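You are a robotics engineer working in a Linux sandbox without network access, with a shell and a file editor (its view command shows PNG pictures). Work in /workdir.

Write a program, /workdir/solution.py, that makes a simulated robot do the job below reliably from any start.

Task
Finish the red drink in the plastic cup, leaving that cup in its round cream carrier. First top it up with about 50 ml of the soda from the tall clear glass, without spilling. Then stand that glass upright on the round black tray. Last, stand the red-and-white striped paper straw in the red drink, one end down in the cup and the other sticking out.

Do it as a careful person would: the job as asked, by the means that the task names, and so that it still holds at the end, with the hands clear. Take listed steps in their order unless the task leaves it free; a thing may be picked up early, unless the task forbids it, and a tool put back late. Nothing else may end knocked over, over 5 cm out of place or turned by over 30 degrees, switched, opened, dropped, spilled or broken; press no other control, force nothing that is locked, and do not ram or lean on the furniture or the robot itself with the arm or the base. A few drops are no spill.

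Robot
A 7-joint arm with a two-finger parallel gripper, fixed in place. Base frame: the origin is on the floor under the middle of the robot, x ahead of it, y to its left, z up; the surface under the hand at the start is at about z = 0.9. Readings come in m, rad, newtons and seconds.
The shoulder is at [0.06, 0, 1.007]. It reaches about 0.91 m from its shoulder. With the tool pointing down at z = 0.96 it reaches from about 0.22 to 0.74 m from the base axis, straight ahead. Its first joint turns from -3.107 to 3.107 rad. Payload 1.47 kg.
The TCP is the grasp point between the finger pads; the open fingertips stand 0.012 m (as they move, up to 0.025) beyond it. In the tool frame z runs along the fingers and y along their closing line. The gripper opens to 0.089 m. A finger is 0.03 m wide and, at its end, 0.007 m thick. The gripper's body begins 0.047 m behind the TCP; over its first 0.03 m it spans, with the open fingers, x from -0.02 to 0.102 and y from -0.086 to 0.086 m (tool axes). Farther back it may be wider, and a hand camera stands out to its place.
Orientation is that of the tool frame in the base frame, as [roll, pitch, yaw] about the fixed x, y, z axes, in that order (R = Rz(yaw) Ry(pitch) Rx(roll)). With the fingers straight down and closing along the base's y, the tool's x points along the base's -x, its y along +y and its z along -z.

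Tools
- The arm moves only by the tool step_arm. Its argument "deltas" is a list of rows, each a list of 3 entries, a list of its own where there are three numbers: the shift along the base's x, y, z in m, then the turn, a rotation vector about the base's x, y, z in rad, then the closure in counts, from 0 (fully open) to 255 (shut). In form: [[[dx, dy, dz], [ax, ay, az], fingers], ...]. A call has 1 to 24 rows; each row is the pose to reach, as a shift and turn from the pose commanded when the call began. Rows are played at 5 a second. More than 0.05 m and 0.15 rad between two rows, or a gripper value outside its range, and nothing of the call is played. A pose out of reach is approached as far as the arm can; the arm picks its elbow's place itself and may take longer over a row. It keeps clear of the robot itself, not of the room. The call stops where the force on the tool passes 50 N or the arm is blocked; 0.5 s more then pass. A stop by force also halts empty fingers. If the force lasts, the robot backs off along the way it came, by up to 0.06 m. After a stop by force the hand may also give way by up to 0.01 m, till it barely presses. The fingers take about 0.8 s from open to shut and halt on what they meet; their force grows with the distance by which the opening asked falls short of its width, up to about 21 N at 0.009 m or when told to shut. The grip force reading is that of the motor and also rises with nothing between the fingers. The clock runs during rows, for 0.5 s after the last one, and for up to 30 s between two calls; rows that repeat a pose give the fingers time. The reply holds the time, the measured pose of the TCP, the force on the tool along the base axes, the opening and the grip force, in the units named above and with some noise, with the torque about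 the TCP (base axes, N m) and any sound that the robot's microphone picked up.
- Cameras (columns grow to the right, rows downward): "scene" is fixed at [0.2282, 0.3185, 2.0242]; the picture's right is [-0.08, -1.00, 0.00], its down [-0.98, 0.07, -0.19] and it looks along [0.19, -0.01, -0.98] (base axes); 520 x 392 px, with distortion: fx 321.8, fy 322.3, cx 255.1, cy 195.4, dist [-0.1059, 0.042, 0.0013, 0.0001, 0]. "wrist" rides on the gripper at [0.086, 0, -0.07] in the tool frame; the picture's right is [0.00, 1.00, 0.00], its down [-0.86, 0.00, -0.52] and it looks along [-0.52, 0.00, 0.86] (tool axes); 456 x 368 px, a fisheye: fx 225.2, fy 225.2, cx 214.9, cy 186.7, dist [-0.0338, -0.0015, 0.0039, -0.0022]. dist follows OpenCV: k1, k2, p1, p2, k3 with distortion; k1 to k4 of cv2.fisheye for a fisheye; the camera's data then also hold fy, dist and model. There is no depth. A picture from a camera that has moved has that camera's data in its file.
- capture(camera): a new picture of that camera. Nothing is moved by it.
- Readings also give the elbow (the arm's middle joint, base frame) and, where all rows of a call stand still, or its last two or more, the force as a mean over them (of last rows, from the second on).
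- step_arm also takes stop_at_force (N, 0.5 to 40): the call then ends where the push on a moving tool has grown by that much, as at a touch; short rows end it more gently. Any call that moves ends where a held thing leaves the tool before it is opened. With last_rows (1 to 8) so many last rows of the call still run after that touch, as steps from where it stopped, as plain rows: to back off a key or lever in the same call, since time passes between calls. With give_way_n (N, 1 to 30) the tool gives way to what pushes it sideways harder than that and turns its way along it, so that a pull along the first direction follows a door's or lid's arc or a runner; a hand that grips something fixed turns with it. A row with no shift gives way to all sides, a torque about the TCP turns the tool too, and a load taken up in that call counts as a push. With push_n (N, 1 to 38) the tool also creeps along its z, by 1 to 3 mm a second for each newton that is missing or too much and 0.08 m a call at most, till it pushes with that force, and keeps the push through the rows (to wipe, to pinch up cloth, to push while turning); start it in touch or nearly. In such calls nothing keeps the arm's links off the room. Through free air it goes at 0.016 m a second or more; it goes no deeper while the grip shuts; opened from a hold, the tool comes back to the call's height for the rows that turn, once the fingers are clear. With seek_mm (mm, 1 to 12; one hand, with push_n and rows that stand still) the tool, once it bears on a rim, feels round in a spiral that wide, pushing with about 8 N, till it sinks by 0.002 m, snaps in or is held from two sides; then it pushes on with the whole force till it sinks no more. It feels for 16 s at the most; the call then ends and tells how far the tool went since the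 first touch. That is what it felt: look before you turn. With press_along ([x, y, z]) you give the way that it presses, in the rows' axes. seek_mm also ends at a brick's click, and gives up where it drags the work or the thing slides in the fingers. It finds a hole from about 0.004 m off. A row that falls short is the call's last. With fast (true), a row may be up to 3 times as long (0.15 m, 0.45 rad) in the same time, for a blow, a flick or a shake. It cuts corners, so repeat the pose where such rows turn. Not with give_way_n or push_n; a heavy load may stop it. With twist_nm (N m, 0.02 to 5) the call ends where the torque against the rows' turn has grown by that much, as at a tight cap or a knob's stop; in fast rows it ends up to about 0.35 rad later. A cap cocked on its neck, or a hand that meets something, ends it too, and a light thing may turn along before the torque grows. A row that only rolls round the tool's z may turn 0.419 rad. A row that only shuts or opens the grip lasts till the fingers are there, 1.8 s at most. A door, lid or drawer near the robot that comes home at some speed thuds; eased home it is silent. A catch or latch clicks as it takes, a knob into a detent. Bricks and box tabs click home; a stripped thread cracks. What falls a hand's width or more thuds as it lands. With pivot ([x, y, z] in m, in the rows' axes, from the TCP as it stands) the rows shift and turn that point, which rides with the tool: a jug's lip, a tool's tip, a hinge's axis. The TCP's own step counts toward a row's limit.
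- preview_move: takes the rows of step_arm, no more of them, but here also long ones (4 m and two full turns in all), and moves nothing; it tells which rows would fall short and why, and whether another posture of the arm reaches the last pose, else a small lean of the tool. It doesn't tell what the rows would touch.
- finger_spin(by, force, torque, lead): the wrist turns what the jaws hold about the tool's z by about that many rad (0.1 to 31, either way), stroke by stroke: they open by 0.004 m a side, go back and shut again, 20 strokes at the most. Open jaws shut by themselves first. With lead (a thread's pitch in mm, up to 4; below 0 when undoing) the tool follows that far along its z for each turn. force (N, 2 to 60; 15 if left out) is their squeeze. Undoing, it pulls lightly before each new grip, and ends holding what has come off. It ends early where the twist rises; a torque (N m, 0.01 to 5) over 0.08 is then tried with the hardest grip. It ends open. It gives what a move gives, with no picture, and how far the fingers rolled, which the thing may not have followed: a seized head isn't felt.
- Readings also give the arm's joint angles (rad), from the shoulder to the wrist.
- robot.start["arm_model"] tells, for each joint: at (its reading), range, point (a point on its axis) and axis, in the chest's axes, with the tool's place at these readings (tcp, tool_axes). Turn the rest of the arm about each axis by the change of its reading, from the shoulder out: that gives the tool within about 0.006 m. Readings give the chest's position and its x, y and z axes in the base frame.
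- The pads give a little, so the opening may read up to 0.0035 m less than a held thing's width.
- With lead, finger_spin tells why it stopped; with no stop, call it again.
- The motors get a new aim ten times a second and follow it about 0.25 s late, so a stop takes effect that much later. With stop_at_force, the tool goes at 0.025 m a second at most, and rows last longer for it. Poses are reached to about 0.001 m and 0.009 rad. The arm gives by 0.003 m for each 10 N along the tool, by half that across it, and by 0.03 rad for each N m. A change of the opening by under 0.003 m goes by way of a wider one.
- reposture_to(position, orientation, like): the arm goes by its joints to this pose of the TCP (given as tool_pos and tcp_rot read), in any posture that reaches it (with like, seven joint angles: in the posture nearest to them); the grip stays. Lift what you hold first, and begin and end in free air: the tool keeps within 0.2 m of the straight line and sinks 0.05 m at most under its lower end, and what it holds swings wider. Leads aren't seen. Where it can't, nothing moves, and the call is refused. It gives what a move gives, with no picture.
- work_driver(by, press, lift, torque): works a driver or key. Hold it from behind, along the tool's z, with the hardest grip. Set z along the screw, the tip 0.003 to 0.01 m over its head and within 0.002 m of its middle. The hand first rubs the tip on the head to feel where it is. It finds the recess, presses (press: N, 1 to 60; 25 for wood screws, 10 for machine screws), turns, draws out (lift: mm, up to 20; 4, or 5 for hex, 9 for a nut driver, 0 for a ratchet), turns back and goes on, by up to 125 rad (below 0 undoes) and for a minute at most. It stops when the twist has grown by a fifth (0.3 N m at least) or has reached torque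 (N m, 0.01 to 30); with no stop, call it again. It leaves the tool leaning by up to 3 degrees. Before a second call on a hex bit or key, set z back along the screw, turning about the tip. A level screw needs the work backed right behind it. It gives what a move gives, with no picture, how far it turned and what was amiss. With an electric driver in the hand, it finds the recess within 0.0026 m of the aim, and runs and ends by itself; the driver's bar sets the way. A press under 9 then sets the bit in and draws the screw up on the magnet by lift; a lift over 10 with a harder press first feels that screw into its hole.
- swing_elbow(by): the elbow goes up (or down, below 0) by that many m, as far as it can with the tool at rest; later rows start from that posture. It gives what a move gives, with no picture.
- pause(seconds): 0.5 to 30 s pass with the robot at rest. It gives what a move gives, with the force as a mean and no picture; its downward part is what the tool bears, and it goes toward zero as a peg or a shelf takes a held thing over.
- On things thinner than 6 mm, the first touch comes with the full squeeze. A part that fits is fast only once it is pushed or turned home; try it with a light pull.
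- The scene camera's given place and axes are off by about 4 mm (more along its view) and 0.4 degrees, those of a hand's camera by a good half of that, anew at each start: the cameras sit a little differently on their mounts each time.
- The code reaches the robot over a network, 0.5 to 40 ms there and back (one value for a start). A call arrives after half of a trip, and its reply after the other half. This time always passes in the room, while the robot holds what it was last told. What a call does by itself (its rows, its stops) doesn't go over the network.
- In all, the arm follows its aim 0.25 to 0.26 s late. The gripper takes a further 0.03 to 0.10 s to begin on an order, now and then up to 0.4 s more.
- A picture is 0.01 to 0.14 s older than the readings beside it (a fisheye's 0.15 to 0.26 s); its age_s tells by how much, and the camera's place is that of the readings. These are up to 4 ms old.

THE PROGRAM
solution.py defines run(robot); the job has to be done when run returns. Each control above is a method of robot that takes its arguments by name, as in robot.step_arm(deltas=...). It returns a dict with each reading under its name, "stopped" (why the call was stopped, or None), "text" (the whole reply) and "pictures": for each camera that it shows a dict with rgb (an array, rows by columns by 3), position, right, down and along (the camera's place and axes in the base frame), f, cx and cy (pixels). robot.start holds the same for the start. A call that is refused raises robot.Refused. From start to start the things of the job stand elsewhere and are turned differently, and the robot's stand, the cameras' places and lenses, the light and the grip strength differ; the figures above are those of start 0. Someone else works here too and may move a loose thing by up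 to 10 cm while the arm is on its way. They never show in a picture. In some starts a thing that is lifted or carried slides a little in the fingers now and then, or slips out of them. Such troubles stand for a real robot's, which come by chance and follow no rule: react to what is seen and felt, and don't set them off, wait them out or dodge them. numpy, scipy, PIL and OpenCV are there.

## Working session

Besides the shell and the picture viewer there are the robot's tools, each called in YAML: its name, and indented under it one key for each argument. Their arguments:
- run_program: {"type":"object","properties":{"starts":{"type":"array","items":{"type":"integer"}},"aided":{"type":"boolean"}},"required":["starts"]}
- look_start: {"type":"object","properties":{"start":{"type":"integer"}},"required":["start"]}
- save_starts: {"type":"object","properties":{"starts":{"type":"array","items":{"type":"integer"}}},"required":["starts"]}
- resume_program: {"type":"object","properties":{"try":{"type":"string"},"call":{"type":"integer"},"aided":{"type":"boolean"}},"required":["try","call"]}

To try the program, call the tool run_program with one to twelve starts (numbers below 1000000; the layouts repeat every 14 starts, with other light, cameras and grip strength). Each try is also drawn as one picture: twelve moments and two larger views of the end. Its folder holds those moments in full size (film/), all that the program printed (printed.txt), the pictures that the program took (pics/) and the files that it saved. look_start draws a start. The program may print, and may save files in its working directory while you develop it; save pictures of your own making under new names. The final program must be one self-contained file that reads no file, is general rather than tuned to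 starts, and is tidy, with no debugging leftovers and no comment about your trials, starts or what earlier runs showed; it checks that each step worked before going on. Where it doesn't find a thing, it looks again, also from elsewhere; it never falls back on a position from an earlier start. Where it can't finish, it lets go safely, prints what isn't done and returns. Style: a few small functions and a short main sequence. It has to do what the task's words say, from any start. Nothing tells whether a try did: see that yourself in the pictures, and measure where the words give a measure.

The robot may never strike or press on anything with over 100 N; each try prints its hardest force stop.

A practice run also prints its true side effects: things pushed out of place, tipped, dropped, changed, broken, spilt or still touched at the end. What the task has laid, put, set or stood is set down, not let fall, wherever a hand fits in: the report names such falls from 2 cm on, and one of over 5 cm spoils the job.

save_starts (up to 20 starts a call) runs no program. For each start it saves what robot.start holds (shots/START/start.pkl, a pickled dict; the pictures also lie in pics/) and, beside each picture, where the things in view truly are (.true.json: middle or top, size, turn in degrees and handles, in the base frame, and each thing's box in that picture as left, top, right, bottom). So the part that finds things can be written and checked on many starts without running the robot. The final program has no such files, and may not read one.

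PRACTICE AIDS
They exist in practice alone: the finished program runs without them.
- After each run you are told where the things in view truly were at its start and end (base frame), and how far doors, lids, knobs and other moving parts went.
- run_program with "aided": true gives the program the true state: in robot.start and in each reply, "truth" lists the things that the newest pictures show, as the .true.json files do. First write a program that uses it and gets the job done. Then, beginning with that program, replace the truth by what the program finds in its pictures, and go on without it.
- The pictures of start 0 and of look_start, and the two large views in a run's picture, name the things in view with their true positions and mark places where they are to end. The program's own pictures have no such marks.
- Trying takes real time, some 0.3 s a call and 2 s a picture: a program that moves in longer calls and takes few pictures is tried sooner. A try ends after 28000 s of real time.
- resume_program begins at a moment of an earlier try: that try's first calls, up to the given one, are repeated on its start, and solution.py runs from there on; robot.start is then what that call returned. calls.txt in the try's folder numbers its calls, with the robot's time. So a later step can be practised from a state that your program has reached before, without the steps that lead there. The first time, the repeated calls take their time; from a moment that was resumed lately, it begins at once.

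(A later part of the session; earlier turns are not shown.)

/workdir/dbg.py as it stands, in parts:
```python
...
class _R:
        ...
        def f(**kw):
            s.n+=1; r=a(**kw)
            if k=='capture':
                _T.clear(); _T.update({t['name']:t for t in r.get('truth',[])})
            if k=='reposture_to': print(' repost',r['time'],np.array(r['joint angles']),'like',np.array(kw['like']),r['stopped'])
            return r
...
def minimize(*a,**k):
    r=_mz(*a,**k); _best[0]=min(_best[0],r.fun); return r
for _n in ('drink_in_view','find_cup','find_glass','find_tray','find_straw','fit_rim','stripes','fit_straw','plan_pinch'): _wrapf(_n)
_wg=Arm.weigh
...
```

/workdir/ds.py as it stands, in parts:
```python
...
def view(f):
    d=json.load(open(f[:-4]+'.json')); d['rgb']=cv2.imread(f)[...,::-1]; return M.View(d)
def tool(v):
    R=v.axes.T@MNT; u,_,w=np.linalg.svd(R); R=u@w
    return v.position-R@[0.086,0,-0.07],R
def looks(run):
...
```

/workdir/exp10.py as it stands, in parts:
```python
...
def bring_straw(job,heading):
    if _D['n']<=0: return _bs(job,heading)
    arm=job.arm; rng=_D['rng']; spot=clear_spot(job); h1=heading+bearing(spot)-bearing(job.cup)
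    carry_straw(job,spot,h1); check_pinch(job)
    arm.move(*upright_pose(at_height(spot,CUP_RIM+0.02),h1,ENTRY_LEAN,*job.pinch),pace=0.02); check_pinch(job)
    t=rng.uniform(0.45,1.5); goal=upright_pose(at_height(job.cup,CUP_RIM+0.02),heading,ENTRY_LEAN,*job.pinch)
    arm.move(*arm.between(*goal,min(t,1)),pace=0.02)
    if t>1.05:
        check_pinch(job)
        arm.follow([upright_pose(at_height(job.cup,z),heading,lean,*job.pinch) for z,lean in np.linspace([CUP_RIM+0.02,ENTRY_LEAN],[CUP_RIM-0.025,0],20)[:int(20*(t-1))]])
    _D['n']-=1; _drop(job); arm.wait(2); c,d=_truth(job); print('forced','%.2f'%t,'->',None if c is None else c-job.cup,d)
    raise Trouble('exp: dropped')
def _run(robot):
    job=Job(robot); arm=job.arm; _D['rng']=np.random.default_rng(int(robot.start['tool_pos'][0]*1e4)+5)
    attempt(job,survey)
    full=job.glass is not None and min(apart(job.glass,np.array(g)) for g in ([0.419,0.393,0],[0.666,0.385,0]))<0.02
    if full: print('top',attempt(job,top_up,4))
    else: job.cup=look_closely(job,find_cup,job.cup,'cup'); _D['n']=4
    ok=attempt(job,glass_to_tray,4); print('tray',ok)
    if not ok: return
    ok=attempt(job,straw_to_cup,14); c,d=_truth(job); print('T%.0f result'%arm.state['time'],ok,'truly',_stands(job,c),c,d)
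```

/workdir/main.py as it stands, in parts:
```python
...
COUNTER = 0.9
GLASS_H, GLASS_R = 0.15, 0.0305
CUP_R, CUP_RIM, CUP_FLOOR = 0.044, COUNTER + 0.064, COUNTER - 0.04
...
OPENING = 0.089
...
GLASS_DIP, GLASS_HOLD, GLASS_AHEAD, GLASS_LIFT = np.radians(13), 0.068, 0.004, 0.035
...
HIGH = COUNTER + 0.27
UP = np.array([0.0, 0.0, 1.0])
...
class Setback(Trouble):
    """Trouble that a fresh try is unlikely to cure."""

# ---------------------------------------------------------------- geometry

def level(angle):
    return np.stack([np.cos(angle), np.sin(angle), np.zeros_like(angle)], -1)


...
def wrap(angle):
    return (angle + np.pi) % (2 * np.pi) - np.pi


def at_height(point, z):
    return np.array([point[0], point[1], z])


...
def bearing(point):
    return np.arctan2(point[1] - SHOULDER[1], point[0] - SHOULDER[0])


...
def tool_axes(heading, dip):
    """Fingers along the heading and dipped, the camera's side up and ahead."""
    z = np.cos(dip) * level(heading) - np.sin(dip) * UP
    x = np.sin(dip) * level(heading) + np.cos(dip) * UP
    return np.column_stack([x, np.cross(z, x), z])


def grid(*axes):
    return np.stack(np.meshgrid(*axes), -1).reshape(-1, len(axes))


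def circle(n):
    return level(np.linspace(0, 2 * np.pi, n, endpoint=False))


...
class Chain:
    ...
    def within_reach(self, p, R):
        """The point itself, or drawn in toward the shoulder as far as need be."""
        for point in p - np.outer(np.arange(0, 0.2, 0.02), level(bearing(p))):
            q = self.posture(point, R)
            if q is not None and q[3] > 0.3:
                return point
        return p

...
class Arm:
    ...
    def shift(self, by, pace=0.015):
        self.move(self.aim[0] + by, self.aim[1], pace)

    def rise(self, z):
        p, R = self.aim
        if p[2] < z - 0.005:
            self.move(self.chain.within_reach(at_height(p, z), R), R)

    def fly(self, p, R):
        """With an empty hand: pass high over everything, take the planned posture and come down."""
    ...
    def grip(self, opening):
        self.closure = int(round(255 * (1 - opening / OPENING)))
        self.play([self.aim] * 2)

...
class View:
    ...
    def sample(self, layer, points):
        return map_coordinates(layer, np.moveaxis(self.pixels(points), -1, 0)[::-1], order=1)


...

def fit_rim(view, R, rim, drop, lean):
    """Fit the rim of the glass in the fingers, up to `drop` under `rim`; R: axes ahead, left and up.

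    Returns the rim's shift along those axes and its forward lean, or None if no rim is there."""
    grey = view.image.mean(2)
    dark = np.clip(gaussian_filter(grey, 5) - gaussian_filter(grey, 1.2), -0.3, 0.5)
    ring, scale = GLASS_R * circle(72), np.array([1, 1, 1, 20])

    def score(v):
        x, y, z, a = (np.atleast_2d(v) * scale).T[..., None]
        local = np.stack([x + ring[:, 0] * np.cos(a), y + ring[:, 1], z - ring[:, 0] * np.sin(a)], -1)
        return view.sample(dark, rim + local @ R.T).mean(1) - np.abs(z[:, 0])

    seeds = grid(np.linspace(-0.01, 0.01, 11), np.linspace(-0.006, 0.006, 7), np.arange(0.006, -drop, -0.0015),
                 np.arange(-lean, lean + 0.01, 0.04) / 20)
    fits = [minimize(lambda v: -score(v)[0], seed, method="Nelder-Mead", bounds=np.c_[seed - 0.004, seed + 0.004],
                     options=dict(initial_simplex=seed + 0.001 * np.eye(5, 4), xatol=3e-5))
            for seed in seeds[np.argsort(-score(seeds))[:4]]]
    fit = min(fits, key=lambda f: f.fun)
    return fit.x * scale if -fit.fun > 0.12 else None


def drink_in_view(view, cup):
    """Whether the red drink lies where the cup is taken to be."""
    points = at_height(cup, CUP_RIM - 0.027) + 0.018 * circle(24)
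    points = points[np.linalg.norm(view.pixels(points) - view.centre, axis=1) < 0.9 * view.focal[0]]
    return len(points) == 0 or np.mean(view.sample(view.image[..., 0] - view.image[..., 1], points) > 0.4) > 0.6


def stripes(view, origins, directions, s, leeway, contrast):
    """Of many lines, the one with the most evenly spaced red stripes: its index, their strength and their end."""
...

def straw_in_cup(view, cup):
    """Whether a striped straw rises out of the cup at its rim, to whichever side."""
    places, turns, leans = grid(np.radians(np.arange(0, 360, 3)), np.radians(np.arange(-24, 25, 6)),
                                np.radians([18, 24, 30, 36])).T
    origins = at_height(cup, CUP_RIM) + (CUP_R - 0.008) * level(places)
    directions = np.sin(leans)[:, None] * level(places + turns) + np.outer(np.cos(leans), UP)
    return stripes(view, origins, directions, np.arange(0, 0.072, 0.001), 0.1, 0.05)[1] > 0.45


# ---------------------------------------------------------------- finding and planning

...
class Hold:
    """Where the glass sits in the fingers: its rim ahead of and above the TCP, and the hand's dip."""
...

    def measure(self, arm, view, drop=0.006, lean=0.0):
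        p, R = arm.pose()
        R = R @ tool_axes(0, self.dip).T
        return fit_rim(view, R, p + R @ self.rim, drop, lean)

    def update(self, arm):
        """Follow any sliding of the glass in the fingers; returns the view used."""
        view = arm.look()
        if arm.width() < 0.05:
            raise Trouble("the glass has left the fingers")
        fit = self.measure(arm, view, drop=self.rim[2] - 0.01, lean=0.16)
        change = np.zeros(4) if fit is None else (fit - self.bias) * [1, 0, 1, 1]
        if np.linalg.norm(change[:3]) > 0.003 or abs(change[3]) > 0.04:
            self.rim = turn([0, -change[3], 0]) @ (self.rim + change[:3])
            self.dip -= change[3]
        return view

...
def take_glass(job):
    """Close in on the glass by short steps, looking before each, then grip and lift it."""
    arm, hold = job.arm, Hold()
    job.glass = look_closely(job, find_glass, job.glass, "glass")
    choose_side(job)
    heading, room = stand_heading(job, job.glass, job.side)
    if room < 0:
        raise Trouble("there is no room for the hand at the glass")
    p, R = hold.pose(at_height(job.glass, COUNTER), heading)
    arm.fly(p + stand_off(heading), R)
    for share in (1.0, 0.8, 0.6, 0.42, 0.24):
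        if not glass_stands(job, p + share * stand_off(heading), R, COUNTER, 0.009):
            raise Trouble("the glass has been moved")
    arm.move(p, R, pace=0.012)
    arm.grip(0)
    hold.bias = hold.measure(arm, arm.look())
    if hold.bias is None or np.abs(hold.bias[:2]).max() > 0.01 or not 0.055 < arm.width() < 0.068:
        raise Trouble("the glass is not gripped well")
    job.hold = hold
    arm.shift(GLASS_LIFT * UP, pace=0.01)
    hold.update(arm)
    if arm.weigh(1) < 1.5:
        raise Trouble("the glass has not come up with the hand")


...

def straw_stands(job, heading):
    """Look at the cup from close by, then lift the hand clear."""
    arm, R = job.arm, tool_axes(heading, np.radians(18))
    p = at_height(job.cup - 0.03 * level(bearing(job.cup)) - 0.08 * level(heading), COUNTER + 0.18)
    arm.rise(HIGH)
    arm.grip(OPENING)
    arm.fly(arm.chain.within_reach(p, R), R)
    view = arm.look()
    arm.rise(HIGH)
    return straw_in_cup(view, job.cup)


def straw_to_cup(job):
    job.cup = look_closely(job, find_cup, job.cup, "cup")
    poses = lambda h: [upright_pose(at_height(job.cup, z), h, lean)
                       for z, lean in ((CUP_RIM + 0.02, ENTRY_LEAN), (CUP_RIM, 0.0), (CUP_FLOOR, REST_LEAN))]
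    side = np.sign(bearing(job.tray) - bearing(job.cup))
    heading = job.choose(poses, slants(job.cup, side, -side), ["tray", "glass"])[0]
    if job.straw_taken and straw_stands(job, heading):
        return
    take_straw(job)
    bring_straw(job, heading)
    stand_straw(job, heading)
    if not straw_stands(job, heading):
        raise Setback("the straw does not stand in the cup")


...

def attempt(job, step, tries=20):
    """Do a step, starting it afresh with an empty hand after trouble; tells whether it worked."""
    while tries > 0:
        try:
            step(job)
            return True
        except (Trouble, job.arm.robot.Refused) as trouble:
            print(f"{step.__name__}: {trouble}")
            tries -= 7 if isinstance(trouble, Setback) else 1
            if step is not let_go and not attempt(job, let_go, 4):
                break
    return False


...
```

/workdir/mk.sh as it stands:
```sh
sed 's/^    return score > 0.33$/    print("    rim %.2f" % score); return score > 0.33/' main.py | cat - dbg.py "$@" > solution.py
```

View /tmp/m.png

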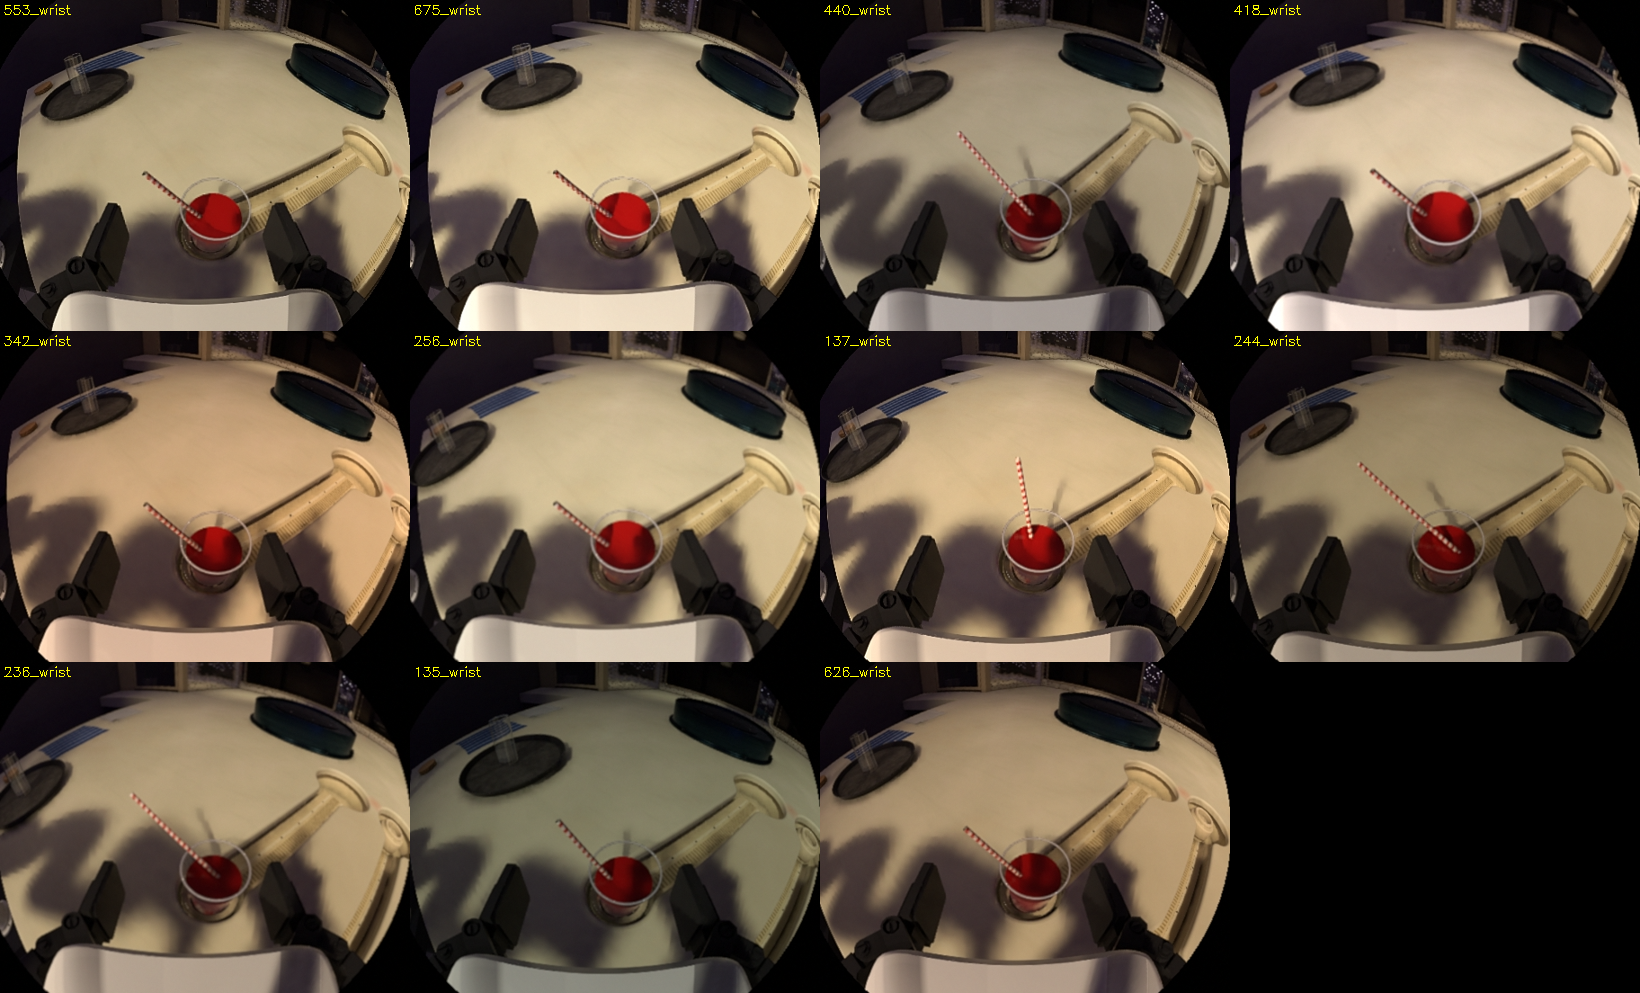

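```bash
cd /workdir; cp main.py main_v6a.py; python - <<'E'
s=open('main.py').read()
def rep(a,b):
    global s
    assert s.count(a)==1,(a,s.count(a))
    s=s.replace(a,b)
def block(a,b,new):
    global s
    i=s.index(a); j=s.index(b,i); s=s[:i]+new+s[j:]
block('def fit_rim(','def drink_in_view(','''def fit_rim(view, R, rim, expected, changes):
    """Fit the rim of the glass in the fingers, trying the expected fit and those changes to it.

    A fit is a shift from `rim` along R's axes (ahead, left, up) and a forward lean; None if no rim is there."""
    grey = view.image.mean(2)
    dark = np.clip(gaussian_filter(grey, 5) - gaussian_filter(grey, 1.2), -0.3, 0.5)
    ring, scale = GLASS_R * circle(72), np.array([1, 1, 1, 20])

    def score(v):
        x, y, z, a = (expected + np.atleast_2d(v) * scale).T[..., None]
        local = np.stack([x + ring[:, 0] * np.cos(a), y + ring[:, 1], z - ring[:, 0] * np.sin(a)], -1)
        return view.sample(dark, rim + local @ R.T).mean(1) - np.minimum(2 * np.linalg.norm(v, axis=-1), 0.03)

    seeds = changes / scale
    fits = [minimize(lambda v: -score(v)[0], seed, method="Nelder-Mead", bounds=np.c_[seed - 0.003, seed + 0.003],
                     options=dict(initial_simplex=seed + 0.001 * np.eye(5, 4), xatol=3e-5))
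            for seed in [np.zeros(4), *seeds[np.argsort(-score(seeds))[:4]]]]
    fit = min(fits, key=lambda f: f.fun)
    return expected + fit.x * scale if -fit.fun > 0.12 else None


''')
block('    def measure(self, arm, view','    def update(self, arm):','''    def measure(self, arm, view, changes):
        p, R = arm.pose()
        R = R @ tool_axes(0, self.dip).T
        return fit_rim(view, R, p + R @ self.rim, self.bias, changes)

    def calibrate(self, arm):
        """See how the freshly gripped glass appears to the hand's camera; tells whether it is gripped well."""
        steps = np.arange(-0.009, 0.0091, 0.001)
        self.bias = self.measure(arm, arm.look(), grid(steps, steps[4:-4], steps, [-0.03, 0, 0.03]))
        return self.bias is not None and np.abs(self.bias[:2]).max() < 0.011 and 0.055 < arm.width() < 0.068

''')
rep('''        fit = self.measure(arm, view, drop=self.rim[2] - 0.01, lean=0.16)
''','''        heights = np.arange(0.01, GLASS_HOLD + 0.004, 0.001) - self.rim[2]
        fit = self.measure(arm, view, grid(np.linspace(-0.012, 0.012, 25), [0], heights, np.linspace(-0.18, 0.18, 13)))
''')
rep('''    hold.bias = hold.measure(arm, arm.look())
    if hold.bias is None or np.abs(hold.bias[:2]).max() > 0.01 or not 0.055 < arm.width() < 0.068:
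''','''    if not hold.calibrate(arm):
''')
block('def straw_in_cup(','# ------','''def straw_in_cup(view, cup):
    """Direction and lean of a striped straw that rises out of the cup at its rim, or None."""
    places, turns, leans = np.radians(grid(range(0, 360, 3), range(-24, 25, 6), range(18, 67, 4))).T
    origins = at_height(cup, CUP_RIM) + (CUP_R - 0.008) * level(places)
    directions = np.sin(leans)[:, None] * level(places + turns) + np.outer(np.cos(leans), UP)
    line, strength, _ = stripes(view, origins, directions, np.arange(0, 0.072, 0.001), 0.1, 0.05)
    return (places[line], leans[line]) if strength > 0.45 else None


''')
block('def straw_stands(','def straw_to_cup(','''def push_straw_up(job, direction):
    """With an open finger, raise a straw that is caught aslant in the cup, so that it slides to the bottom."""
    heading = direction - np.sign(wrap(direction - bearing(job.cup))) * np.pi / 2
    out, ahead = level(direction), level(heading)
    job.arm.fly(at_height(job.cup + 0.09 * out - 0.055 * ahead, CUP_RIM + 0.035), tool_axes(heading, 0.1))
    for by in (0.06 * ahead, -0.115 * out, 0.085 * out, -0.07 * ahead):
        job.arm.shift(by, pace=0.008)


def straw_stands(job, heading):
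    """Whether the straw stands in the cup, seen from close by and helped if need be; ends with the hand clear."""
    arm, R = job.arm, tool_axes(heading, np.radians(18))
    p = at_height(job.cup - 0.03 * level(bearing(job.cup)) - 0.08 * level(heading), COUNTER + 0.18)
    arm.rise(HIGH)
    arm.grip(OPENING)
    for _ in range(3):
        arm.fly(arm.chain.within_reach(p, R), R)
        seen = straw_in_cup(arm.look(), job.cup)
        arm.rise(HIGH)
        if seen is None or seen[1] < np.radians(40):
            return seen is not None
        push_straw_up(job, seen[0])
    raise Setback("the straw is caught aslant in the cup")


''')
rep('def attempt(job, step, tries=20):','def attempt(job, step, tries=40):')
rep('tries -= 7 if','tries -= 10 if')
open('main.py','w').write(s)
E
cat > t33.py <<'E'
import glob,ds,numpy as np,main as M,re,sys,time
np.set_printoptions(precision=1,suppress=True,linewidth=200)
for run in sorted(glob.glob(sys.argv[1])):
    H=None; out=[]; t0=time.time()
    for L in ds.looks(run):
        if not any('fit_rim' in x for x in L['next']): continue
        v=ds.view(L['f']); p,R=ds.tool(v)
        class A:
            def pose(s): return p,R
            def look(s): return v
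            def width(s): return 0.061
        if L['who'].endswith('/take_glass'):
            H=M.Hold(); ok=H.calibrate(A()); out.append('\n   cal %s %s'%(ok,H.bias*[1000,1000,1000,57.3])); first=True
        else: H.update(A())
        G=R@M.tool_axes(0,H.dip).T; c=p+G@(H.rim-[0,0,0.075]); e=G.T@(c-L['truth'])*1000
        if first: e0=e; first=False
        tilt=np.degrees(np.arccos(G[2,2]))
        out.append('%.0f/%.0f/%.0f'%(e[0]-e0[0],e[2]-e0[2],tilt-L['tilt'])+('(%.0f)'%(68-H.rim[2]*1000) if H.rim[2]<0.066 else ''))
    print(run,'%.0fs'%(time.time()-t0),' '.join(out))
E
python t33.py 'runs/026_*'
```

```text
runs/026_start0 2s 
   cal True [ 1.8 -1.9 -1.9 -0.8] 0/0/-1 -1/-0/0 -0/-1/0 -1/-1/0 -0/2/0 -1/2/0 -1/2/0 -2/1/0
runs/026_start1 2s 
   cal True [ 3.5 -0.3 -2.6 -1.2] 0/0/0 0/0/0 1/0/0 1/0/0 0/1/0 1/0/0 1/2/-1
runs/026_start10 2s 
   cal True [ 0.9 -1.3 -1.1 -0.2] 0/0/0 -1/0/0 0/0/0 0/-0/0 -1/0/0 -0/-0/0 -0/0/0 -1/-1/0 -1/-0/0 -1/1/0 -0/1/0
runs/026_start114 7s 
   cal True [-5.4 -0.8  6.  -2.7] 0/0/0 -2/0/2 -3/-0/3 -3/1/2 -3/0/2(3) -3/0/3(3) -2/0/0(3) -3/2/1(3) -3/1/1(3) -4/1/1(3) -3/2/1(3) -4/1/1(3) -4/1/1(3) -3/1/1(3) -3/1/0(3) -4/1/0(3) -4/1/1(3) -3/1/0(3) -3/1/3(3) -4/1/3(3) -4/1/3(3) -4/1/3(3) 0/-0/0(9) 
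   cal True [-6.1 -1.2  4.9 -2.1] 0/0/0 -0/-1/0 -0/-0/0 -0/-0/0 -1/-1/-0(5) -1/-1/-0(5) -1/-1/0(5) -1/-1/-0(5) -1/-1/-0(5)
runs/026_start116 3s 
   cal True [ 2.5 -0.5 -0.6 -0.8] 0/0/0 2/-0/2(32) 
   cal True [ 1.2 -0.7  0.  -0.5] 0/0/0 3/0/1(31) 
   cal True [ 2.6 -0.5  0.2 -0.7] 0/0/0 -0/0/0 0/-1/0 0/0/0 -0/0/0 -0/0/0 -0/-0/0 -0/1/0
runs/026_start12 2s 
   cal True [ 1.6  4.6 -2.  -1.7] 0/0/-1 -1/-1/-1 -1/-0/-1 -1/-0/-1 -1/-0/-1 0/-1/-1 -1/-0/0 -0/-0/0 -1/0/-0 -1/-0/-0
runs/026_start123 6s 
   cal True [ 0.9  0.2  0.2 -1.2] 0/0/0 0/-0/0 -1/0/0 -0/0/0 -1/-0/0 -1/0/0 -1/0/-0 -1/-0/-0 -1/0/-0 -1/-1/0 -1/-0/0 -1/-0/1 -1/0/1 -1/0/1 -1/-0/0 -0/0/1 -0/0/-0 -1/-0/-1 -0/0/-1 0/0/-1 0/0/-1 0/0/-1 -0/-0/-1 0/0/-1 0/-0/-1 0/0/0
runs/026_start13 2s 
   cal True [-0.6  0.2  0.7 -0.4] 0/0/0 -0/0/0 0/-0/0 1/-1/0 0/0/0 -0/-0/0 0/-0/0 1/0/0
runs/026_start3 2s 
   cal True [-3.1  0.8  2.3 -0.6] 0/0/-1 -0/-1/-1 -0/-0/0 -0/-0/0 0/-1/0 1/-1/0 1/-0/0 1/-0/0 1/-0/0
runs/026_start5 2s 
   cal True [ 3.6  1.3 -3.4 -1.1] 0/0/0 0/-0/0 -0/1/0 1/0/0 -0/-0/-1 0/0/0 0/0/0 -0/-1/0
runs/026_start6 1s 
   cal True [-4.1  2.8  0.8 -0.8] 0/0/0 -0/0/0 -0/-0/0 -0/-0/0 0/0/0 -0/-0/-1 -0/1/0
runs/026_start7 2s 
   cal True [ 0.6 -0.7  0.3 -0.2] 0/0/0 -0/0/0 -0/-0/-1 0/0/-1 -0/-0/-1 -0/-0/-1 -0/-0/-1 -1/-0/-1 -1/-0/-1 0/-1/-1
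```

```bash
cd /workdir; sed -e 's/t=rng.uniform(0.45,1.5)/t=rng.uniform(1.2,1.349)/' -e 's/^    full=job.glass.*/    full=False/' -e "s/_D\['n'\]=4/_D['n']=2/" -e 's/attempt(job,straw_to_cup,14)/attempt(job,straw_to_cup,5)/' exp10.py > exp11.py; sed -i "s/'stripes','fit_straw'/'straw_in_cup','fit_straw'/" dbg.py; ./mk.sh exp3.py exp11.py; python -c "import solution"; cp main.py main_v6.py
```

```text
(no output)
```

run_program:
  starts: [3,5,6,12,13,4,2,123]
  aided: true

```text
start 3: the program ran to its end; ended at 211 s after 138 calls; force stops 0; side effects: none; picture: runs/027_start3/film.png
truly, at the start (base frame, m): tall glass middle [0.711, 0.459, 0.975], turned -79.0 degrees; red cup middle [0.709, 0.133, 0.911], turned -44.0 degrees; tray top [0.255, 0.582, 0.905], turned 37.0 degrees; paper straw middle [0.502, 0.248, 0.903], turned 128.0 degrees
truly, at the end (base frame, m): tall glass middle [0.252, 0.579, 0.979], turned -42.0 degrees; red cup middle [0.709, 0.133, 0.911], turned -44.0 degrees; tray top [0.255, 0.582, 0.904], turned 37.0 degrees; paper straw middle [0.683, 0.134, 0.948], turned -10.0 degrees; lane one cup carrier middle [0.708, 0.134, 0.836], slid to 0.587 (shut 0.0, open 0.587)
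truly, parts that move: lane one cup carrier slides from 0 (shut) to 587 (open) mm: 587 at the start, 587 to 587 on the way, 587 at the end
tray True
forced 1.25 -> [-0.041  0.024  0.974] [-0.761  0.339  0.553]
straw_to_cup: exp: dropped
T211 result True truly True [0.683 0.134 0.948] [-0.498  0.088  0.863]

start 5: the program ran to its end; ended at 201 s after 135 calls; force stops 0; side effects: none; picture: runs/027_start5/film.png
truly, at the start (base frame, m): tall glass middle [0.525, -0.122, 0.975], turned 9.0 degrees; red cup middle [0.545, -0.408, 0.911], turned -89.0 degrees; tray top [0.379, 0.229, 0.904], turned -93.0 degrees; paper straw middle [0.311, -0.178, 0.903], turned 46.0 degrees
truly, at the end (base frame, m): tall glass middle [0.376, 0.23, 0.979], turned 60.0 degrees; red cup middle [0.545, -0.408, 0.911], turned -89.0 degrees; tray top [0.379, 0.229, 0.904], turned -93.0 degrees; paper straw middle [0.533, -0.384, 0.948], turned 110.0 degrees; lane one cup carrier middle [0.545, -0.406, 0.836], slid to 0.587 (shut 0.0, open 0.587)
truly, parts that move: lane one cup carrier slides from 0 (shut) to 587 (open) mm: 587 at the start, 587 to 587 on the way, 587 at the end; lane one key slides from 0 (shut) to 4 (open) mm: -0 at the start, -0 to -0 on the way, -0 at the end
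tray True
forced 1.26 -> [-0.005  0.046  0.973] [-0.162  0.764  0.624]
straw_to_cup: exp: dropped
T201 result True truly True [ 0.533 -0.384  0.948] [-0.176  0.483  0.858]

start 6: the program ran to its end; ended at 249 s after 166 calls; force stops 0; side effects: none; picture: runs/027_start6/film.png
truly, at the start (base frame, m): tall glass middle [0.729, 0.415, 0.975], turned 23.0 degrees; red cup middle [0.744, 0.098, 0.911], turned -44.0 degrees; tray top [0.447, 0.498, 0.904], turned -44.0 degrees; paper straw middle [0.345, 0.129, 0.903], turned 125.0 degrees
truly, at the end (base frame, m): tall glass middle [0.436, 0.506, 0.979], turned 45.0 degrees; red cup middle [0.744, 0.098, 0.911], turned -44.0 degrees; tray top [0.447, 0.498, 0.904], turned -44.0 degrees; paper straw middle [0.743, 0.125, 0.949], turned -67.0 degrees; lane one cup carrier middle [0.743, 0.099, 0.836], slid to 0.587 (shut 0.0, open 0.587)
truly, parts that move: lane one cup carrier slides from 0 (shut) to 587 (open) mm: 587 at the start, 587 to 587 on the way, 587 at the end
tray True
straw_to_cup: the arm stopped: stopped in row 3: the held thing left the tool; the commanded pose is now the measured one
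forced 1.33 -> [-0.026  0.027  0.968] [-0.502  0.485  0.716]
straw_to_cup: exp: dropped
T249 result True truly True [0.743 0.125 0.949] [-0.194  0.457  0.868]

start 12: the program ran to its end; ended at 397 s after 271 calls; force stops 0; side effects: none; picture: runs/027_start12/film.png
truly, at the start (base frame, m): tall glass middle [0.428, 0.255, 0.975], turned -88.0 degrees; red cup middle [0.709, 0.133, 0.911], turned -44.0 degrees; tray top [0.259, 0.687, 0.905], turned 51.0 degrees; paper straw middle [0.461, 0.177, 0.903], turned -132.0 degrees
truly, at the end (base frame, m): tall glass middle [0.261, 0.69, 0.98], turned -49.0 degrees; red cup middle [0.709, 0.133, 0.911], turned -44.0 degrees; tray top [0.259, 0.687, 0.905], turned 51.0 degrees; paper straw middle [0.683, 0.138, 0.948], turned -15.0 degrees; lane one cup carrier middle [0.708, 0.134, 0.836], slid to 0.587 (shut 0.0, open 0.587)
truly, parts that move: lane one cup carrier slides from 0 (shut) to 587 (open) mm: 587 at the start, 587 to 587 on the way, 587 at the end
tray True
straw_to_cup: the straw is not in the fingers
forced 1.22 -> [-0.072  0.046  0.945] [-0.75   0.487  0.447]
straw_to_cup: exp: dropped
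straw_to_cup: the straw does not sit square in the fingers
forced 1.21 -> [-0.041  0.024  0.974] [-0.76   0.387  0.523]
straw_to_cup: exp: dropped
T397 result True truly True [0.683 0.138 0.948] [-0.504  0.135  0.853]

start 13: the program ran to its end; ended at 200 s after 134 calls; force stops 0; side effects: none; picture: runs/027_start13/film.png
truly, at the start (base frame, m): tall glass middle [0.538, 0.387, 0.975], turned -94.0 degrees; red cup middle [0.709, 0.133, 0.911], turned -44.0 degrees; tray top [0.146, 0.465, 0.904], turned 36.0 degrees; paper straw middle [0.389, 0.255, 0.903], turned 56.0 degrees; round tray middle [0.146, 0.465, 0.912], turned 36.0 degrees
truly, at the end (base frame, m): tall glass middle [0.147, 0.465, 0.979], turned -53.0 degrees; red cup middle [0.709, 0.133, 0.911], turned -44.0 degrees; tray top [0.146, 0.465, 0.904], turned 36.0 degrees; paper straw middle [0.682, 0.13, 0.948], turned 174.0 degrees; lane one cup carrier middle [0.708, 0.134, 0.836], slid to 0.587 (shut 0.0, open 0.587)
truly, parts that move: lane one cup carrier slides from 0 (shut) to 587 (open) mm: 587 at the start, 587 to 587 on the way, 587 at the end
tray True
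forced 1.33 -> [-0.035  0.019  0.97 ] [-0.646  0.315  0.695]
straw_to_cup: exp: dropped
T200 result True truly True [0.682 0.13  0.948] [-0.511  0.054  0.858]

start 4: the program ran to its end; ended at 202 s after 135 calls; force stops 0; side effects: none; picture: runs/027_start4/film.png
truly, at the start (base frame, m): tall glass middle [0.45, -0.096, 0.975], turned 94.0 degrees; red cup middle [0.545, -0.408, 0.911], turned -89.0 degrees; tray top [0.502, 0.219, 0.904], turned -83.0 degrees; paper straw middle [0.325, -0.093, 0.903], turned -128.0 degrees; round tray middle [0.502, 0.219, 0.912], turned -83.0 degrees
truly, at the end (base frame, m): tall glass middle [0.508, 0.232, 0.979], turned 136.0 degrees; red cup middle [0.545, -0.408, 0.911], turned -89.0 degrees; tray top [0.502, 0.219, 0.904], turned -83.0 degrees; paper straw middle [0.564, -0.387, 0.949], turned -112.0 degrees; lane one cup carrier middle [0.545, -0.406, 0.836], slid to 0.587 (shut 0.0, open 0.587)
truly, parts that move: lane one cup carrier slides from 0 (shut) to 587 (open) mm: 587 at the start, 587 to 587 on the way, 587 at the end; lane one key slides from 0 (shut) to 4 (open) mm: -0 at the start, -0 to -0 on the way, -0 at the end
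tray True
forced 1.23 -> [-0.006  0.05   0.974] [-0.106  0.867  0.487]
straw_to_cup: exp: dropped
T202 result True truly True [ 0.564 -0.387  0.949] [0.186 0.46  0.868]

start 2: the program ran to its end; ended at 202 s after 135 calls; force stops 0; side effects: none; picture: runs/027_start2/film.png
truly, at the start (base frame, m): tall glass middle [0.419, 0.393, 0.975], turned 8.0 degrees; red cup middle [0.674, 0.168, 0.911], turned -44.0 degrees; tray top [0.268, 0.659, 0.905], turned 32.0 degrees; paper straw middle [0.253, 0.344, 0.903], turned -46.0 degrees
truly, at the end (base frame, m): tall glass middle [0.273, 0.66, 0.98], turned 32.0 degrees; red cup middle [0.674, 0.168, 0.911], turned -44.0 degrees; tray top [0.268, 0.659, 0.905], turned 32.0 degrees; paper straw middle [0.648, 0.176, 0.947], turned -18.0 degrees; lane one cup carrier middle [0.672, 0.169, 0.836], slid to 0.587 (shut 0.0, open 0.587)
truly, parts that move: lane one cup carrier slides from 0 (shut) to 587 (open) mm: 587 at the start, 587 to 587 on the way, 587 at the end
tray True
forced 1.29 -> [-0.039  0.025  0.973] [-0.666  0.384  0.64 ]
straw_to_cup: exp: dropped
T202 result True truly True [0.648 0.176 0.947] [-0.497  0.161  0.853]

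start 123: the program ran to its end; ended at 303 s after 221 calls; force stops 0; side effects: none; picture: runs/027_start123/film.png
truly, at the start (base frame, m): tall glass middle [0.666, 0.385, 0.975], turned 16.0 degrees; red cup middle [0.708, 0.134, 0.911], turned 157.0 degrees; tray top [0.136, 0.447, 0.904], turned 130.0 degrees; paper straw middle [0.327, 0.198, 0.903], turned 95.0 degrees; round tray middle [0.136, 0.447, 0.912], turned 130.0 degrees
truly, at the end (base frame, m): tall glass middle [0.142, 0.453, 0.979], turned 79.0 degrees; red cup middle [0.708, 0.134, 0.911], turned 157.0 degrees; tray top [0.136, 0.447, 0.904], turned 130.0 degrees; paper straw middle [0.682, 0.137, 0.948], turned 165.0 degrees; lane one cup carrier middle [0.708, 0.134, 0.836], slid to 0.587 (shut 0.0, open 0.587)
truly, parts that move: lane one cup carrier slides from 0 (shut) to 587 (open) mm: 587 at the start, 587 to 587 on the way, 587 at the end
glass_to_tray: the glass has slid too far in the fingers
glass_to_tray: the glass has not come up with the hand
tray True
forced 1.26 -> [-0.04   0.02   0.973] [-0.706  0.344  0.619]
straw_to_cup: exp: dropped
T303 result True truly True [0.682 0.137 0.948] [-0.488  0.131  0.863]
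```

```bash
cd /workdir; grep -h "!play" runs/027_*/log.txt | grep -E "push_straw|straw_stands|stand_straw|bring_straw" | cut -c1-170 | head -30; cp main.py solution.py; python -c "import solution"; awk 'length>120' main.py | wc -l
```

```text
0
```

run_program:
  starts: [124,125,126,127,128,129,130,131,132,133,134,135]

```text
start 124: the program ran to its end; ended at 1198 s after 320 calls; force stops 0; side effects: none; picture: runs/028_start124/film.png
truly, at the start (base frame, m): tall glass middle [0.428, 0.255, 0.975], turned -88.0 degrees; red cup middle [0.709, 0.133, 0.911], turned -44.0 degrees; tray top [0.259, 0.687, 0.905], turned 51.0 degrees; paper straw middle [0.461, 0.177, 0.903], turned -132.0 degrees
truly, at the end (base frame, m): tall glass middle [0.258, 0.685, 0.98], turned -51.0 degrees; red cup middle [0.709, 0.133, 0.911], turned -44.0 degrees; tray top [0.259, 0.687, 0.905], turned 51.0 degrees; paper straw middle [0.683, 0.134, 0.948], turned 1.0 degrees; lane one cup carrier middle [0.708, 0.134, 0.836], slid to 0.587 (shut 0.0, open 0.587)
truly, parts that move: lane one cup carrier slides from 0 (shut) to 587 (open) mm: 587 at the start, 587 to 587 on the way, 587 at the end
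about 49 ml of soda poured
straw_to_cup: the arm stopped: stopped in row 5: the held thing left the tool; the commanded pose is now the measured one
straw_to_cup: the straw does not sit square in the fingers
done

start 125: the program ran to its end; ended at 1023 s after 228 calls; force stops 0; side effects: none; picture: runs/028_start125/film.png
truly, at the start (base frame, m): tall glass middle [0.538, 0.387, 0.975], turned -94.0 degrees; red cup middle [0.709, 0.133, 0.911], turned -44.0 degrees; tray top [0.146, 0.465, 0.904], turned 36.0 degrees; paper straw middle [0.389, 0.255, 0.903], turned 56.0 degrees
truly, at the end (base frame, m): tall glass middle [0.149, 0.453, 0.979], turned -52.0 degrees; red cup middle [0.709, 0.133, 0.911], turned -44.0 degrees; tray top [0.146, 0.465, 0.904], turned 36.0 degrees; paper straw middle [0.683, 0.133, 0.948], turned -179.0 degrees; lane one cup carrier middle [0.708, 0.134, 0.836], slid to 0.587 (shut 0.0, open 0.587)
truly, parts that move: lane one cup carrier slides from 0 (shut) to 587 (open) mm: 587 at the start, 587 to 587 on the way, 587 at the end
about 49 ml of soda poured
done

start 126: the program ran to its end; ended at 1234 s after 351 calls; force stops 0; side effects: none; picture: runs/028_start126/film.png
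truly, at the start (base frame, m): tall glass middle [0.546, 0.437, 0.975], turned -32.0 degrees; red cup middle [0.709, 0.204, 0.911], turned -44.0 degrees; tray top [0.235, 0.618, 0.905], turned 147.0 degrees; paper straw middle [0.443, 0.25, 0.903], turned 166.0 degrees
truly, at the end (base frame, m): tall glass middle [0.234, 0.616, 0.979], turned -4.0 degrees; red cup middle [0.709, 0.204, 0.911], turned -44.0 degrees; tray top [0.235, 0.618, 0.904], turned 147.0 degrees; paper straw middle [0.682, 0.202, 0.948], turned -172.0 degrees; lane one cup carrier middle [0.708, 0.205, 0.836], slid to 0.587 (shut 0.0, open 0.587)
truly, parts that move: lane one cup carrier slides from 0 (shut) to 587 (open) mm: 587 at the start, 587 to 587 on the way, 587 at the end
top_up: the glass has not come up with the hand
about 65 ml of soda poured
straw_to_cup: the straw is not in the fingers
straw_to_cup: the arm stopped: stopped in row 10: the held thing left the tool; the commanded pose is now the measured one
done

start 127: the program ran to its end; ended at 1144 s after 230 calls; force stops 0; side effects: none; picture: runs/028_start127/film.png
truly, at the start (base frame, m): tall glass middle [0.585, 0.463, 0.975], turned -157.0 degrees; red cup middle [0.709, 0.204, 0.911], turned -44.0 degrees; tray top [0.355, 0.666, 0.904], turned -47.0 degrees; paper straw middle [0.241, 0.356, 0.903], turned -27.0 degrees
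truly, at the end (base frame, m): tall glass middle [0.367, 0.659, 0.979], turned -140.0 degrees; red cup middle [0.709, 0.204, 0.911], turned -44.0 degrees; tray top [0.355, 0.666, 0.904], turned -47.0 degrees; paper straw middle [0.682, 0.203, 0.948], turned 8.0 degrees; lane one cup carrier middle [0.708, 0.205, 0.836], slid to 0.587 (shut 0.0, open 0.587)
truly, parts that move: lane one cup carrier slides from 0 (shut) to 587 (open) mm: 587 at the start, 587 to 587 on the way, 587 at the end
about 48 ml of soda poured
done

start 128: the program ran to its end; ended at 1181 s after 289 calls; force stops 0; side effects: none; picture: runs/028_start128/film.png
truly, at the start (base frame, m): tall glass middle [0.419, 0.393, 0.975], turned 8.0 degrees; red cup middle [0.674, 0.168, 0.911], turned -44.0 degrees; tray top [0.268, 0.659, 0.905], turned 32.0 degrees; paper straw middle [0.253, 0.344, 0.903], turned -46.0 degrees
truly, at the end (base frame, m): tall glass middle [0.268, 0.649, 0.979], turned 42.0 degrees; red cup middle [0.674, 0.168, 0.911], turned -44.0 degrees; tray top [0.268, 0.659, 0.904], turned 32.0 degrees; paper straw middle [0.647, 0.167, 0.947], turned 5.0 degrees; lane one cup carrier middle [0.672, 0.169, 0.836], slid to 0.587 (shut 0.0, open 0.587)
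truly, parts that move: lane one cup carrier slides from 0 (shut) to 587 (open) mm: 587 at the start, 587 to 587 on the way, 587 at the end
about 52 ml of soda poured
straw_to_cup: the straw has been moved
straw_to_cup: the arm stopped: stopped in row 11: the held thing left the tool; the commanded pose is now the measured one
done

start 129: the program ran to its end; ended at 1035 s after 221 calls; force stops 0; side effects: none; picture: runs/028_start129/film.png
truly, at the start (base frame, m): tall glass middle [0.711, 0.459, 0.975], turned -79.0 degrees; red cup middle [0.709, 0.133, 0.911], turned -44.0 degrees; tray top [0.255, 0.582, 0.905], turned 37.0 degrees; paper straw middle [0.502, 0.248, 0.903], turned 128.0 degrees
truly, at the end (base frame, m): tall glass middle [0.264, 0.583, 0.98], turned -43.0 degrees; red cup middle [0.709, 0.133, 0.911], turned -44.0 degrees; tray top [0.255, 0.582, 0.905], turned 37.0 degrees; paper straw middle [0.683, 0.133, 0.948], turned 0.0 degrees; lane one cup carrier middle [0.708, 0.134, 0.836], slid to 0.587 (shut 0.0, open 0.587)
truly, parts that move: lane one cup carrier slides from 0 (shut) to 587 (open) mm: 587 at the start, 587 to 587 on the way, 587 at the end
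about 50 ml of soda poured
done

start 130: the program ran to its end; ended at 1052 s after 226 calls; force stops 0; side effects: none; picture: runs/028_start130/film.png
truly, at the start (base frame, m): tall glass middle [0.45, -0.096, 0.975], turned 94.0 degrees; red cup middle [0.545, -0.408, 0.911], turned -89.0 degrees; tray top [0.502, 0.219, 0.904], turned -83.0 degrees; paper straw middle [0.325, -0.093, 0.903], turned -128.0 degrees; round tray middle [0.502, 0.219, 0.912], turned -83.0 degrees
truly, at the end (base frame, m): tall glass middle [0.508, 0.216, 0.979], turned 128.0 degrees; red cup middle [0.545, -0.408, 0.911], turned -89.0 degrees; tray top [0.502, 0.219, 0.904], turned -83.0 degrees; paper straw middle [0.53, -0.386, 0.948], turned -52.0 degrees; lane one cup carrier middle [0.545, -0.406, 0.836], slid to 0.587 (shut 0.0, open 0.587)
truly, parts that move: lane one cup carrier slides from 0 (shut) to 587 (open) mm: 587 at the start, 587 to 587 on the way, 587 at the end; lane one key slides from 0 (shut) to 4 (open) mm: -0 at the start, -0 to -0 on the way, -0 at the end
about 54 ml of soda poured
done

start 131: the program ran to its end; ended at 1349 s after 431 calls; force stops 0; side effects: none; picture: runs/028_start131/film.png
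truly, at the start (base frame, m): tall glass middle [0.525, -0.122, 0.975], turned 9.0 degrees; red cup middle [0.545, -0.408, 0.911], turned -89.0 degrees; tray top [0.379, 0.229, 0.904], turned -93.0 degrees; paper straw middle [0.311, -0.178, 0.903], turned 46.0 degrees
truly, at the end (base frame, m): tall glass middle [0.38, 0.23, 0.979], turned 59.0 degrees; red cup middle [0.545, -0.408, 0.911], turned -89.0 degrees; tray top [0.379, 0.229, 0.904], turned -93.0 degrees; paper straw middle [0.529, -0.387, 0.948], turned 128.0 degrees; lane one cup carrier middle [0.545, -0.406, 0.836], slid to 0.587 (shut 0.0, open 0.587)
truly, parts that move: lane one cup carrier slides from 0 (shut) to 587 (open) mm: 587 at the start, 587 to 587 on the way, 587 at the end; lane one key slides from 0 (shut) to 4 (open) mm: -0 at the start, -0 to -0 on the way, -0 at the end
about 47 ml of soda poured
straw_to_cup: the straw is not in the fingers
straw_to_cup: the straw is not in the fingers
straw_to_cup: the arm stopped: stopped in row 1: the held thing left the tool; the commanded pose is now the measured one
straw_to_cup: the arm stopped: stopped in row 7: the held thing left the tool; the commanded pose is now the measured one
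straw_to_cup: the arm stopped: stopped in row 7: the held thing left the tool; the commanded pose is now the measured one
straw_to_cup: the arm stopped: stopped in row 10: the held thing left the tool; the commanded pose is now the measured one
done

start 132: the program ran to its end; ended at 1058 s after 225 calls; force stops 0; side effects: none; picture: runs/028_start132/film.png
truly, at the start (base frame, m): tall glass middle [0.729, 0.415, 0.975], turned 23.0 degrees; red cup middle [0.744, 0.097, 0.911], turned -44.0 degrees; tray top [0.447, 0.498, 0.904], turned -44.0 degrees; paper straw middle [0.345, 0.129, 0.903], turned 125.0 degrees
truly, at the end (base frame, m): tall glass middle [0.438, 0.494, 0.979], turned 51.0 degrees; red cup middle [0.744, 0.097, 0.911], turned -44.0 degrees; tray top [0.447, 0.498, 0.904], turned -44.0 degrees; paper straw middle [0.718, 0.101, 0.948], turned -4.0 degrees; lane one cup carrier middle [0.743, 0.098, 0.836], slid to 0.587 (shut 0.0, open 0.587)
truly, parts that move: lane one cup carrier slides from 0 (shut) to 587 (open) mm: 587 at the start, 587 to 587 on the way, 587 at the end
about 44 ml of soda poured
done

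start 133: the program ran to its end; ended at 962 s after 216 calls; force stops 0; side effects: none; picture: runs/028_start133/film.png
truly, at the start (base frame, m): tall glass middle [0.595, 0.217, 0.975], turned 1.0 degrees; red cup middle [0.744, 0.098, 0.911], turned -44.0 degrees; tray top [0.295, 0.575, 0.905], turned 49.0 degrees; paper straw middle [0.41, 0.243, 0.903], turned -29.0 degrees
truly, at the end (base frame, m): tall glass middle [0.292, 0.576, 0.98], turned 46.0 degrees; red cup middle [0.744, 0.098, 0.911], turned -44.0 degrees; tray top [0.295, 0.575, 0.905], turned 49.0 degrees; paper straw middle [0.719, 0.105, 0.948], turned 168.0 degrees; lane one cup carrier middle [0.743, 0.099, 0.836], slid to 0.587 (shut 0.0, open 0.587)
truly, parts that move: lane one cup carrier slides from 0 (shut) to 587 (open) mm: 587 at the start, 587 to 587 on the way, 587 at the end
about 44 ml of soda poured
done

start 134: the program ran to its end; ended at 1006 s after 254 calls; force stops 0; side effects: none; picture: runs/028_start134/film.png
truly, at the start (base frame, m): tall glass middle [0.484, 0.383, 0.975], turned 143.0 degrees; red cup middle [0.709, 0.133, 0.911], turned -44.0 degrees; tray top [0.21, 0.561, 0.905], turned -136.0 degrees; paper straw middle [0.358, 0.316, 0.903], turned 14.0 degrees
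truly, at the end (base frame, m): tall glass middle [0.22, 0.545, 0.98], turned 176.0 degrees; red cup middle [0.709, 0.133, 0.911], turned -44.0 degrees; tray top [0.21, 0.561, 0.905], turned -136.0 degrees; paper straw middle [0.683, 0.133, 0.948], turned -178.0 degrees; lane one cup carrier middle [0.708, 0.134, 0.836], slid to 0.587 (shut 0.0, open 0.587)
truly, parts that move: lane one cup carrier slides from 0 (shut) to 587 (open) mm: 587 at the start, 587 to 587 on the way, 587 at the end
about 42 ml of soda poured
straw_to_cup: the arm stopped: stopped in row 13: the held thing left the tool; the commanded pose is now the measured one
done

start 135: the program ran to its end; ended at 975 s after 225 calls; force stops 0; side effects: none; picture: runs/028_start135/film.png
truly, at the start (base frame, m): tall glass middle [0.462, 0.392, 0.975], turned 141.0 degrees; red cup middle [0.709, 0.133, 0.911], turned -44.0 degrees; tray top [0.113, 0.47, 0.904], turned -135.0 degrees; paper straw middle [0.332, 0.262, 0.903], turned 67.0 degrees; round tray middle [0.113, 0.47, 0.912], turned -135.0 degrees
truly, at the end (base frame, m): tall glass middle [0.122, 0.473, 0.979], turned -178.0 degrees; red cup middle [0.709, 0.133, 0.911], turned -44.0 degrees; tray top [0.113, 0.47, 0.904], turned -135.0 degrees; paper straw middle [0.683, 0.133, 0.948], turned -177.0 degrees; lane one cup carrier middle [0.708, 0.134, 0.836], slid to 0.587 (shut 0.0, open 0.587)
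truly, parts that move: lane one cup carrier slides from 0 (shut) to 587 (open) mm: 587 at the start, 587 to 587 on the way, 587 at the end
about 49 ml of soda poured
done
```

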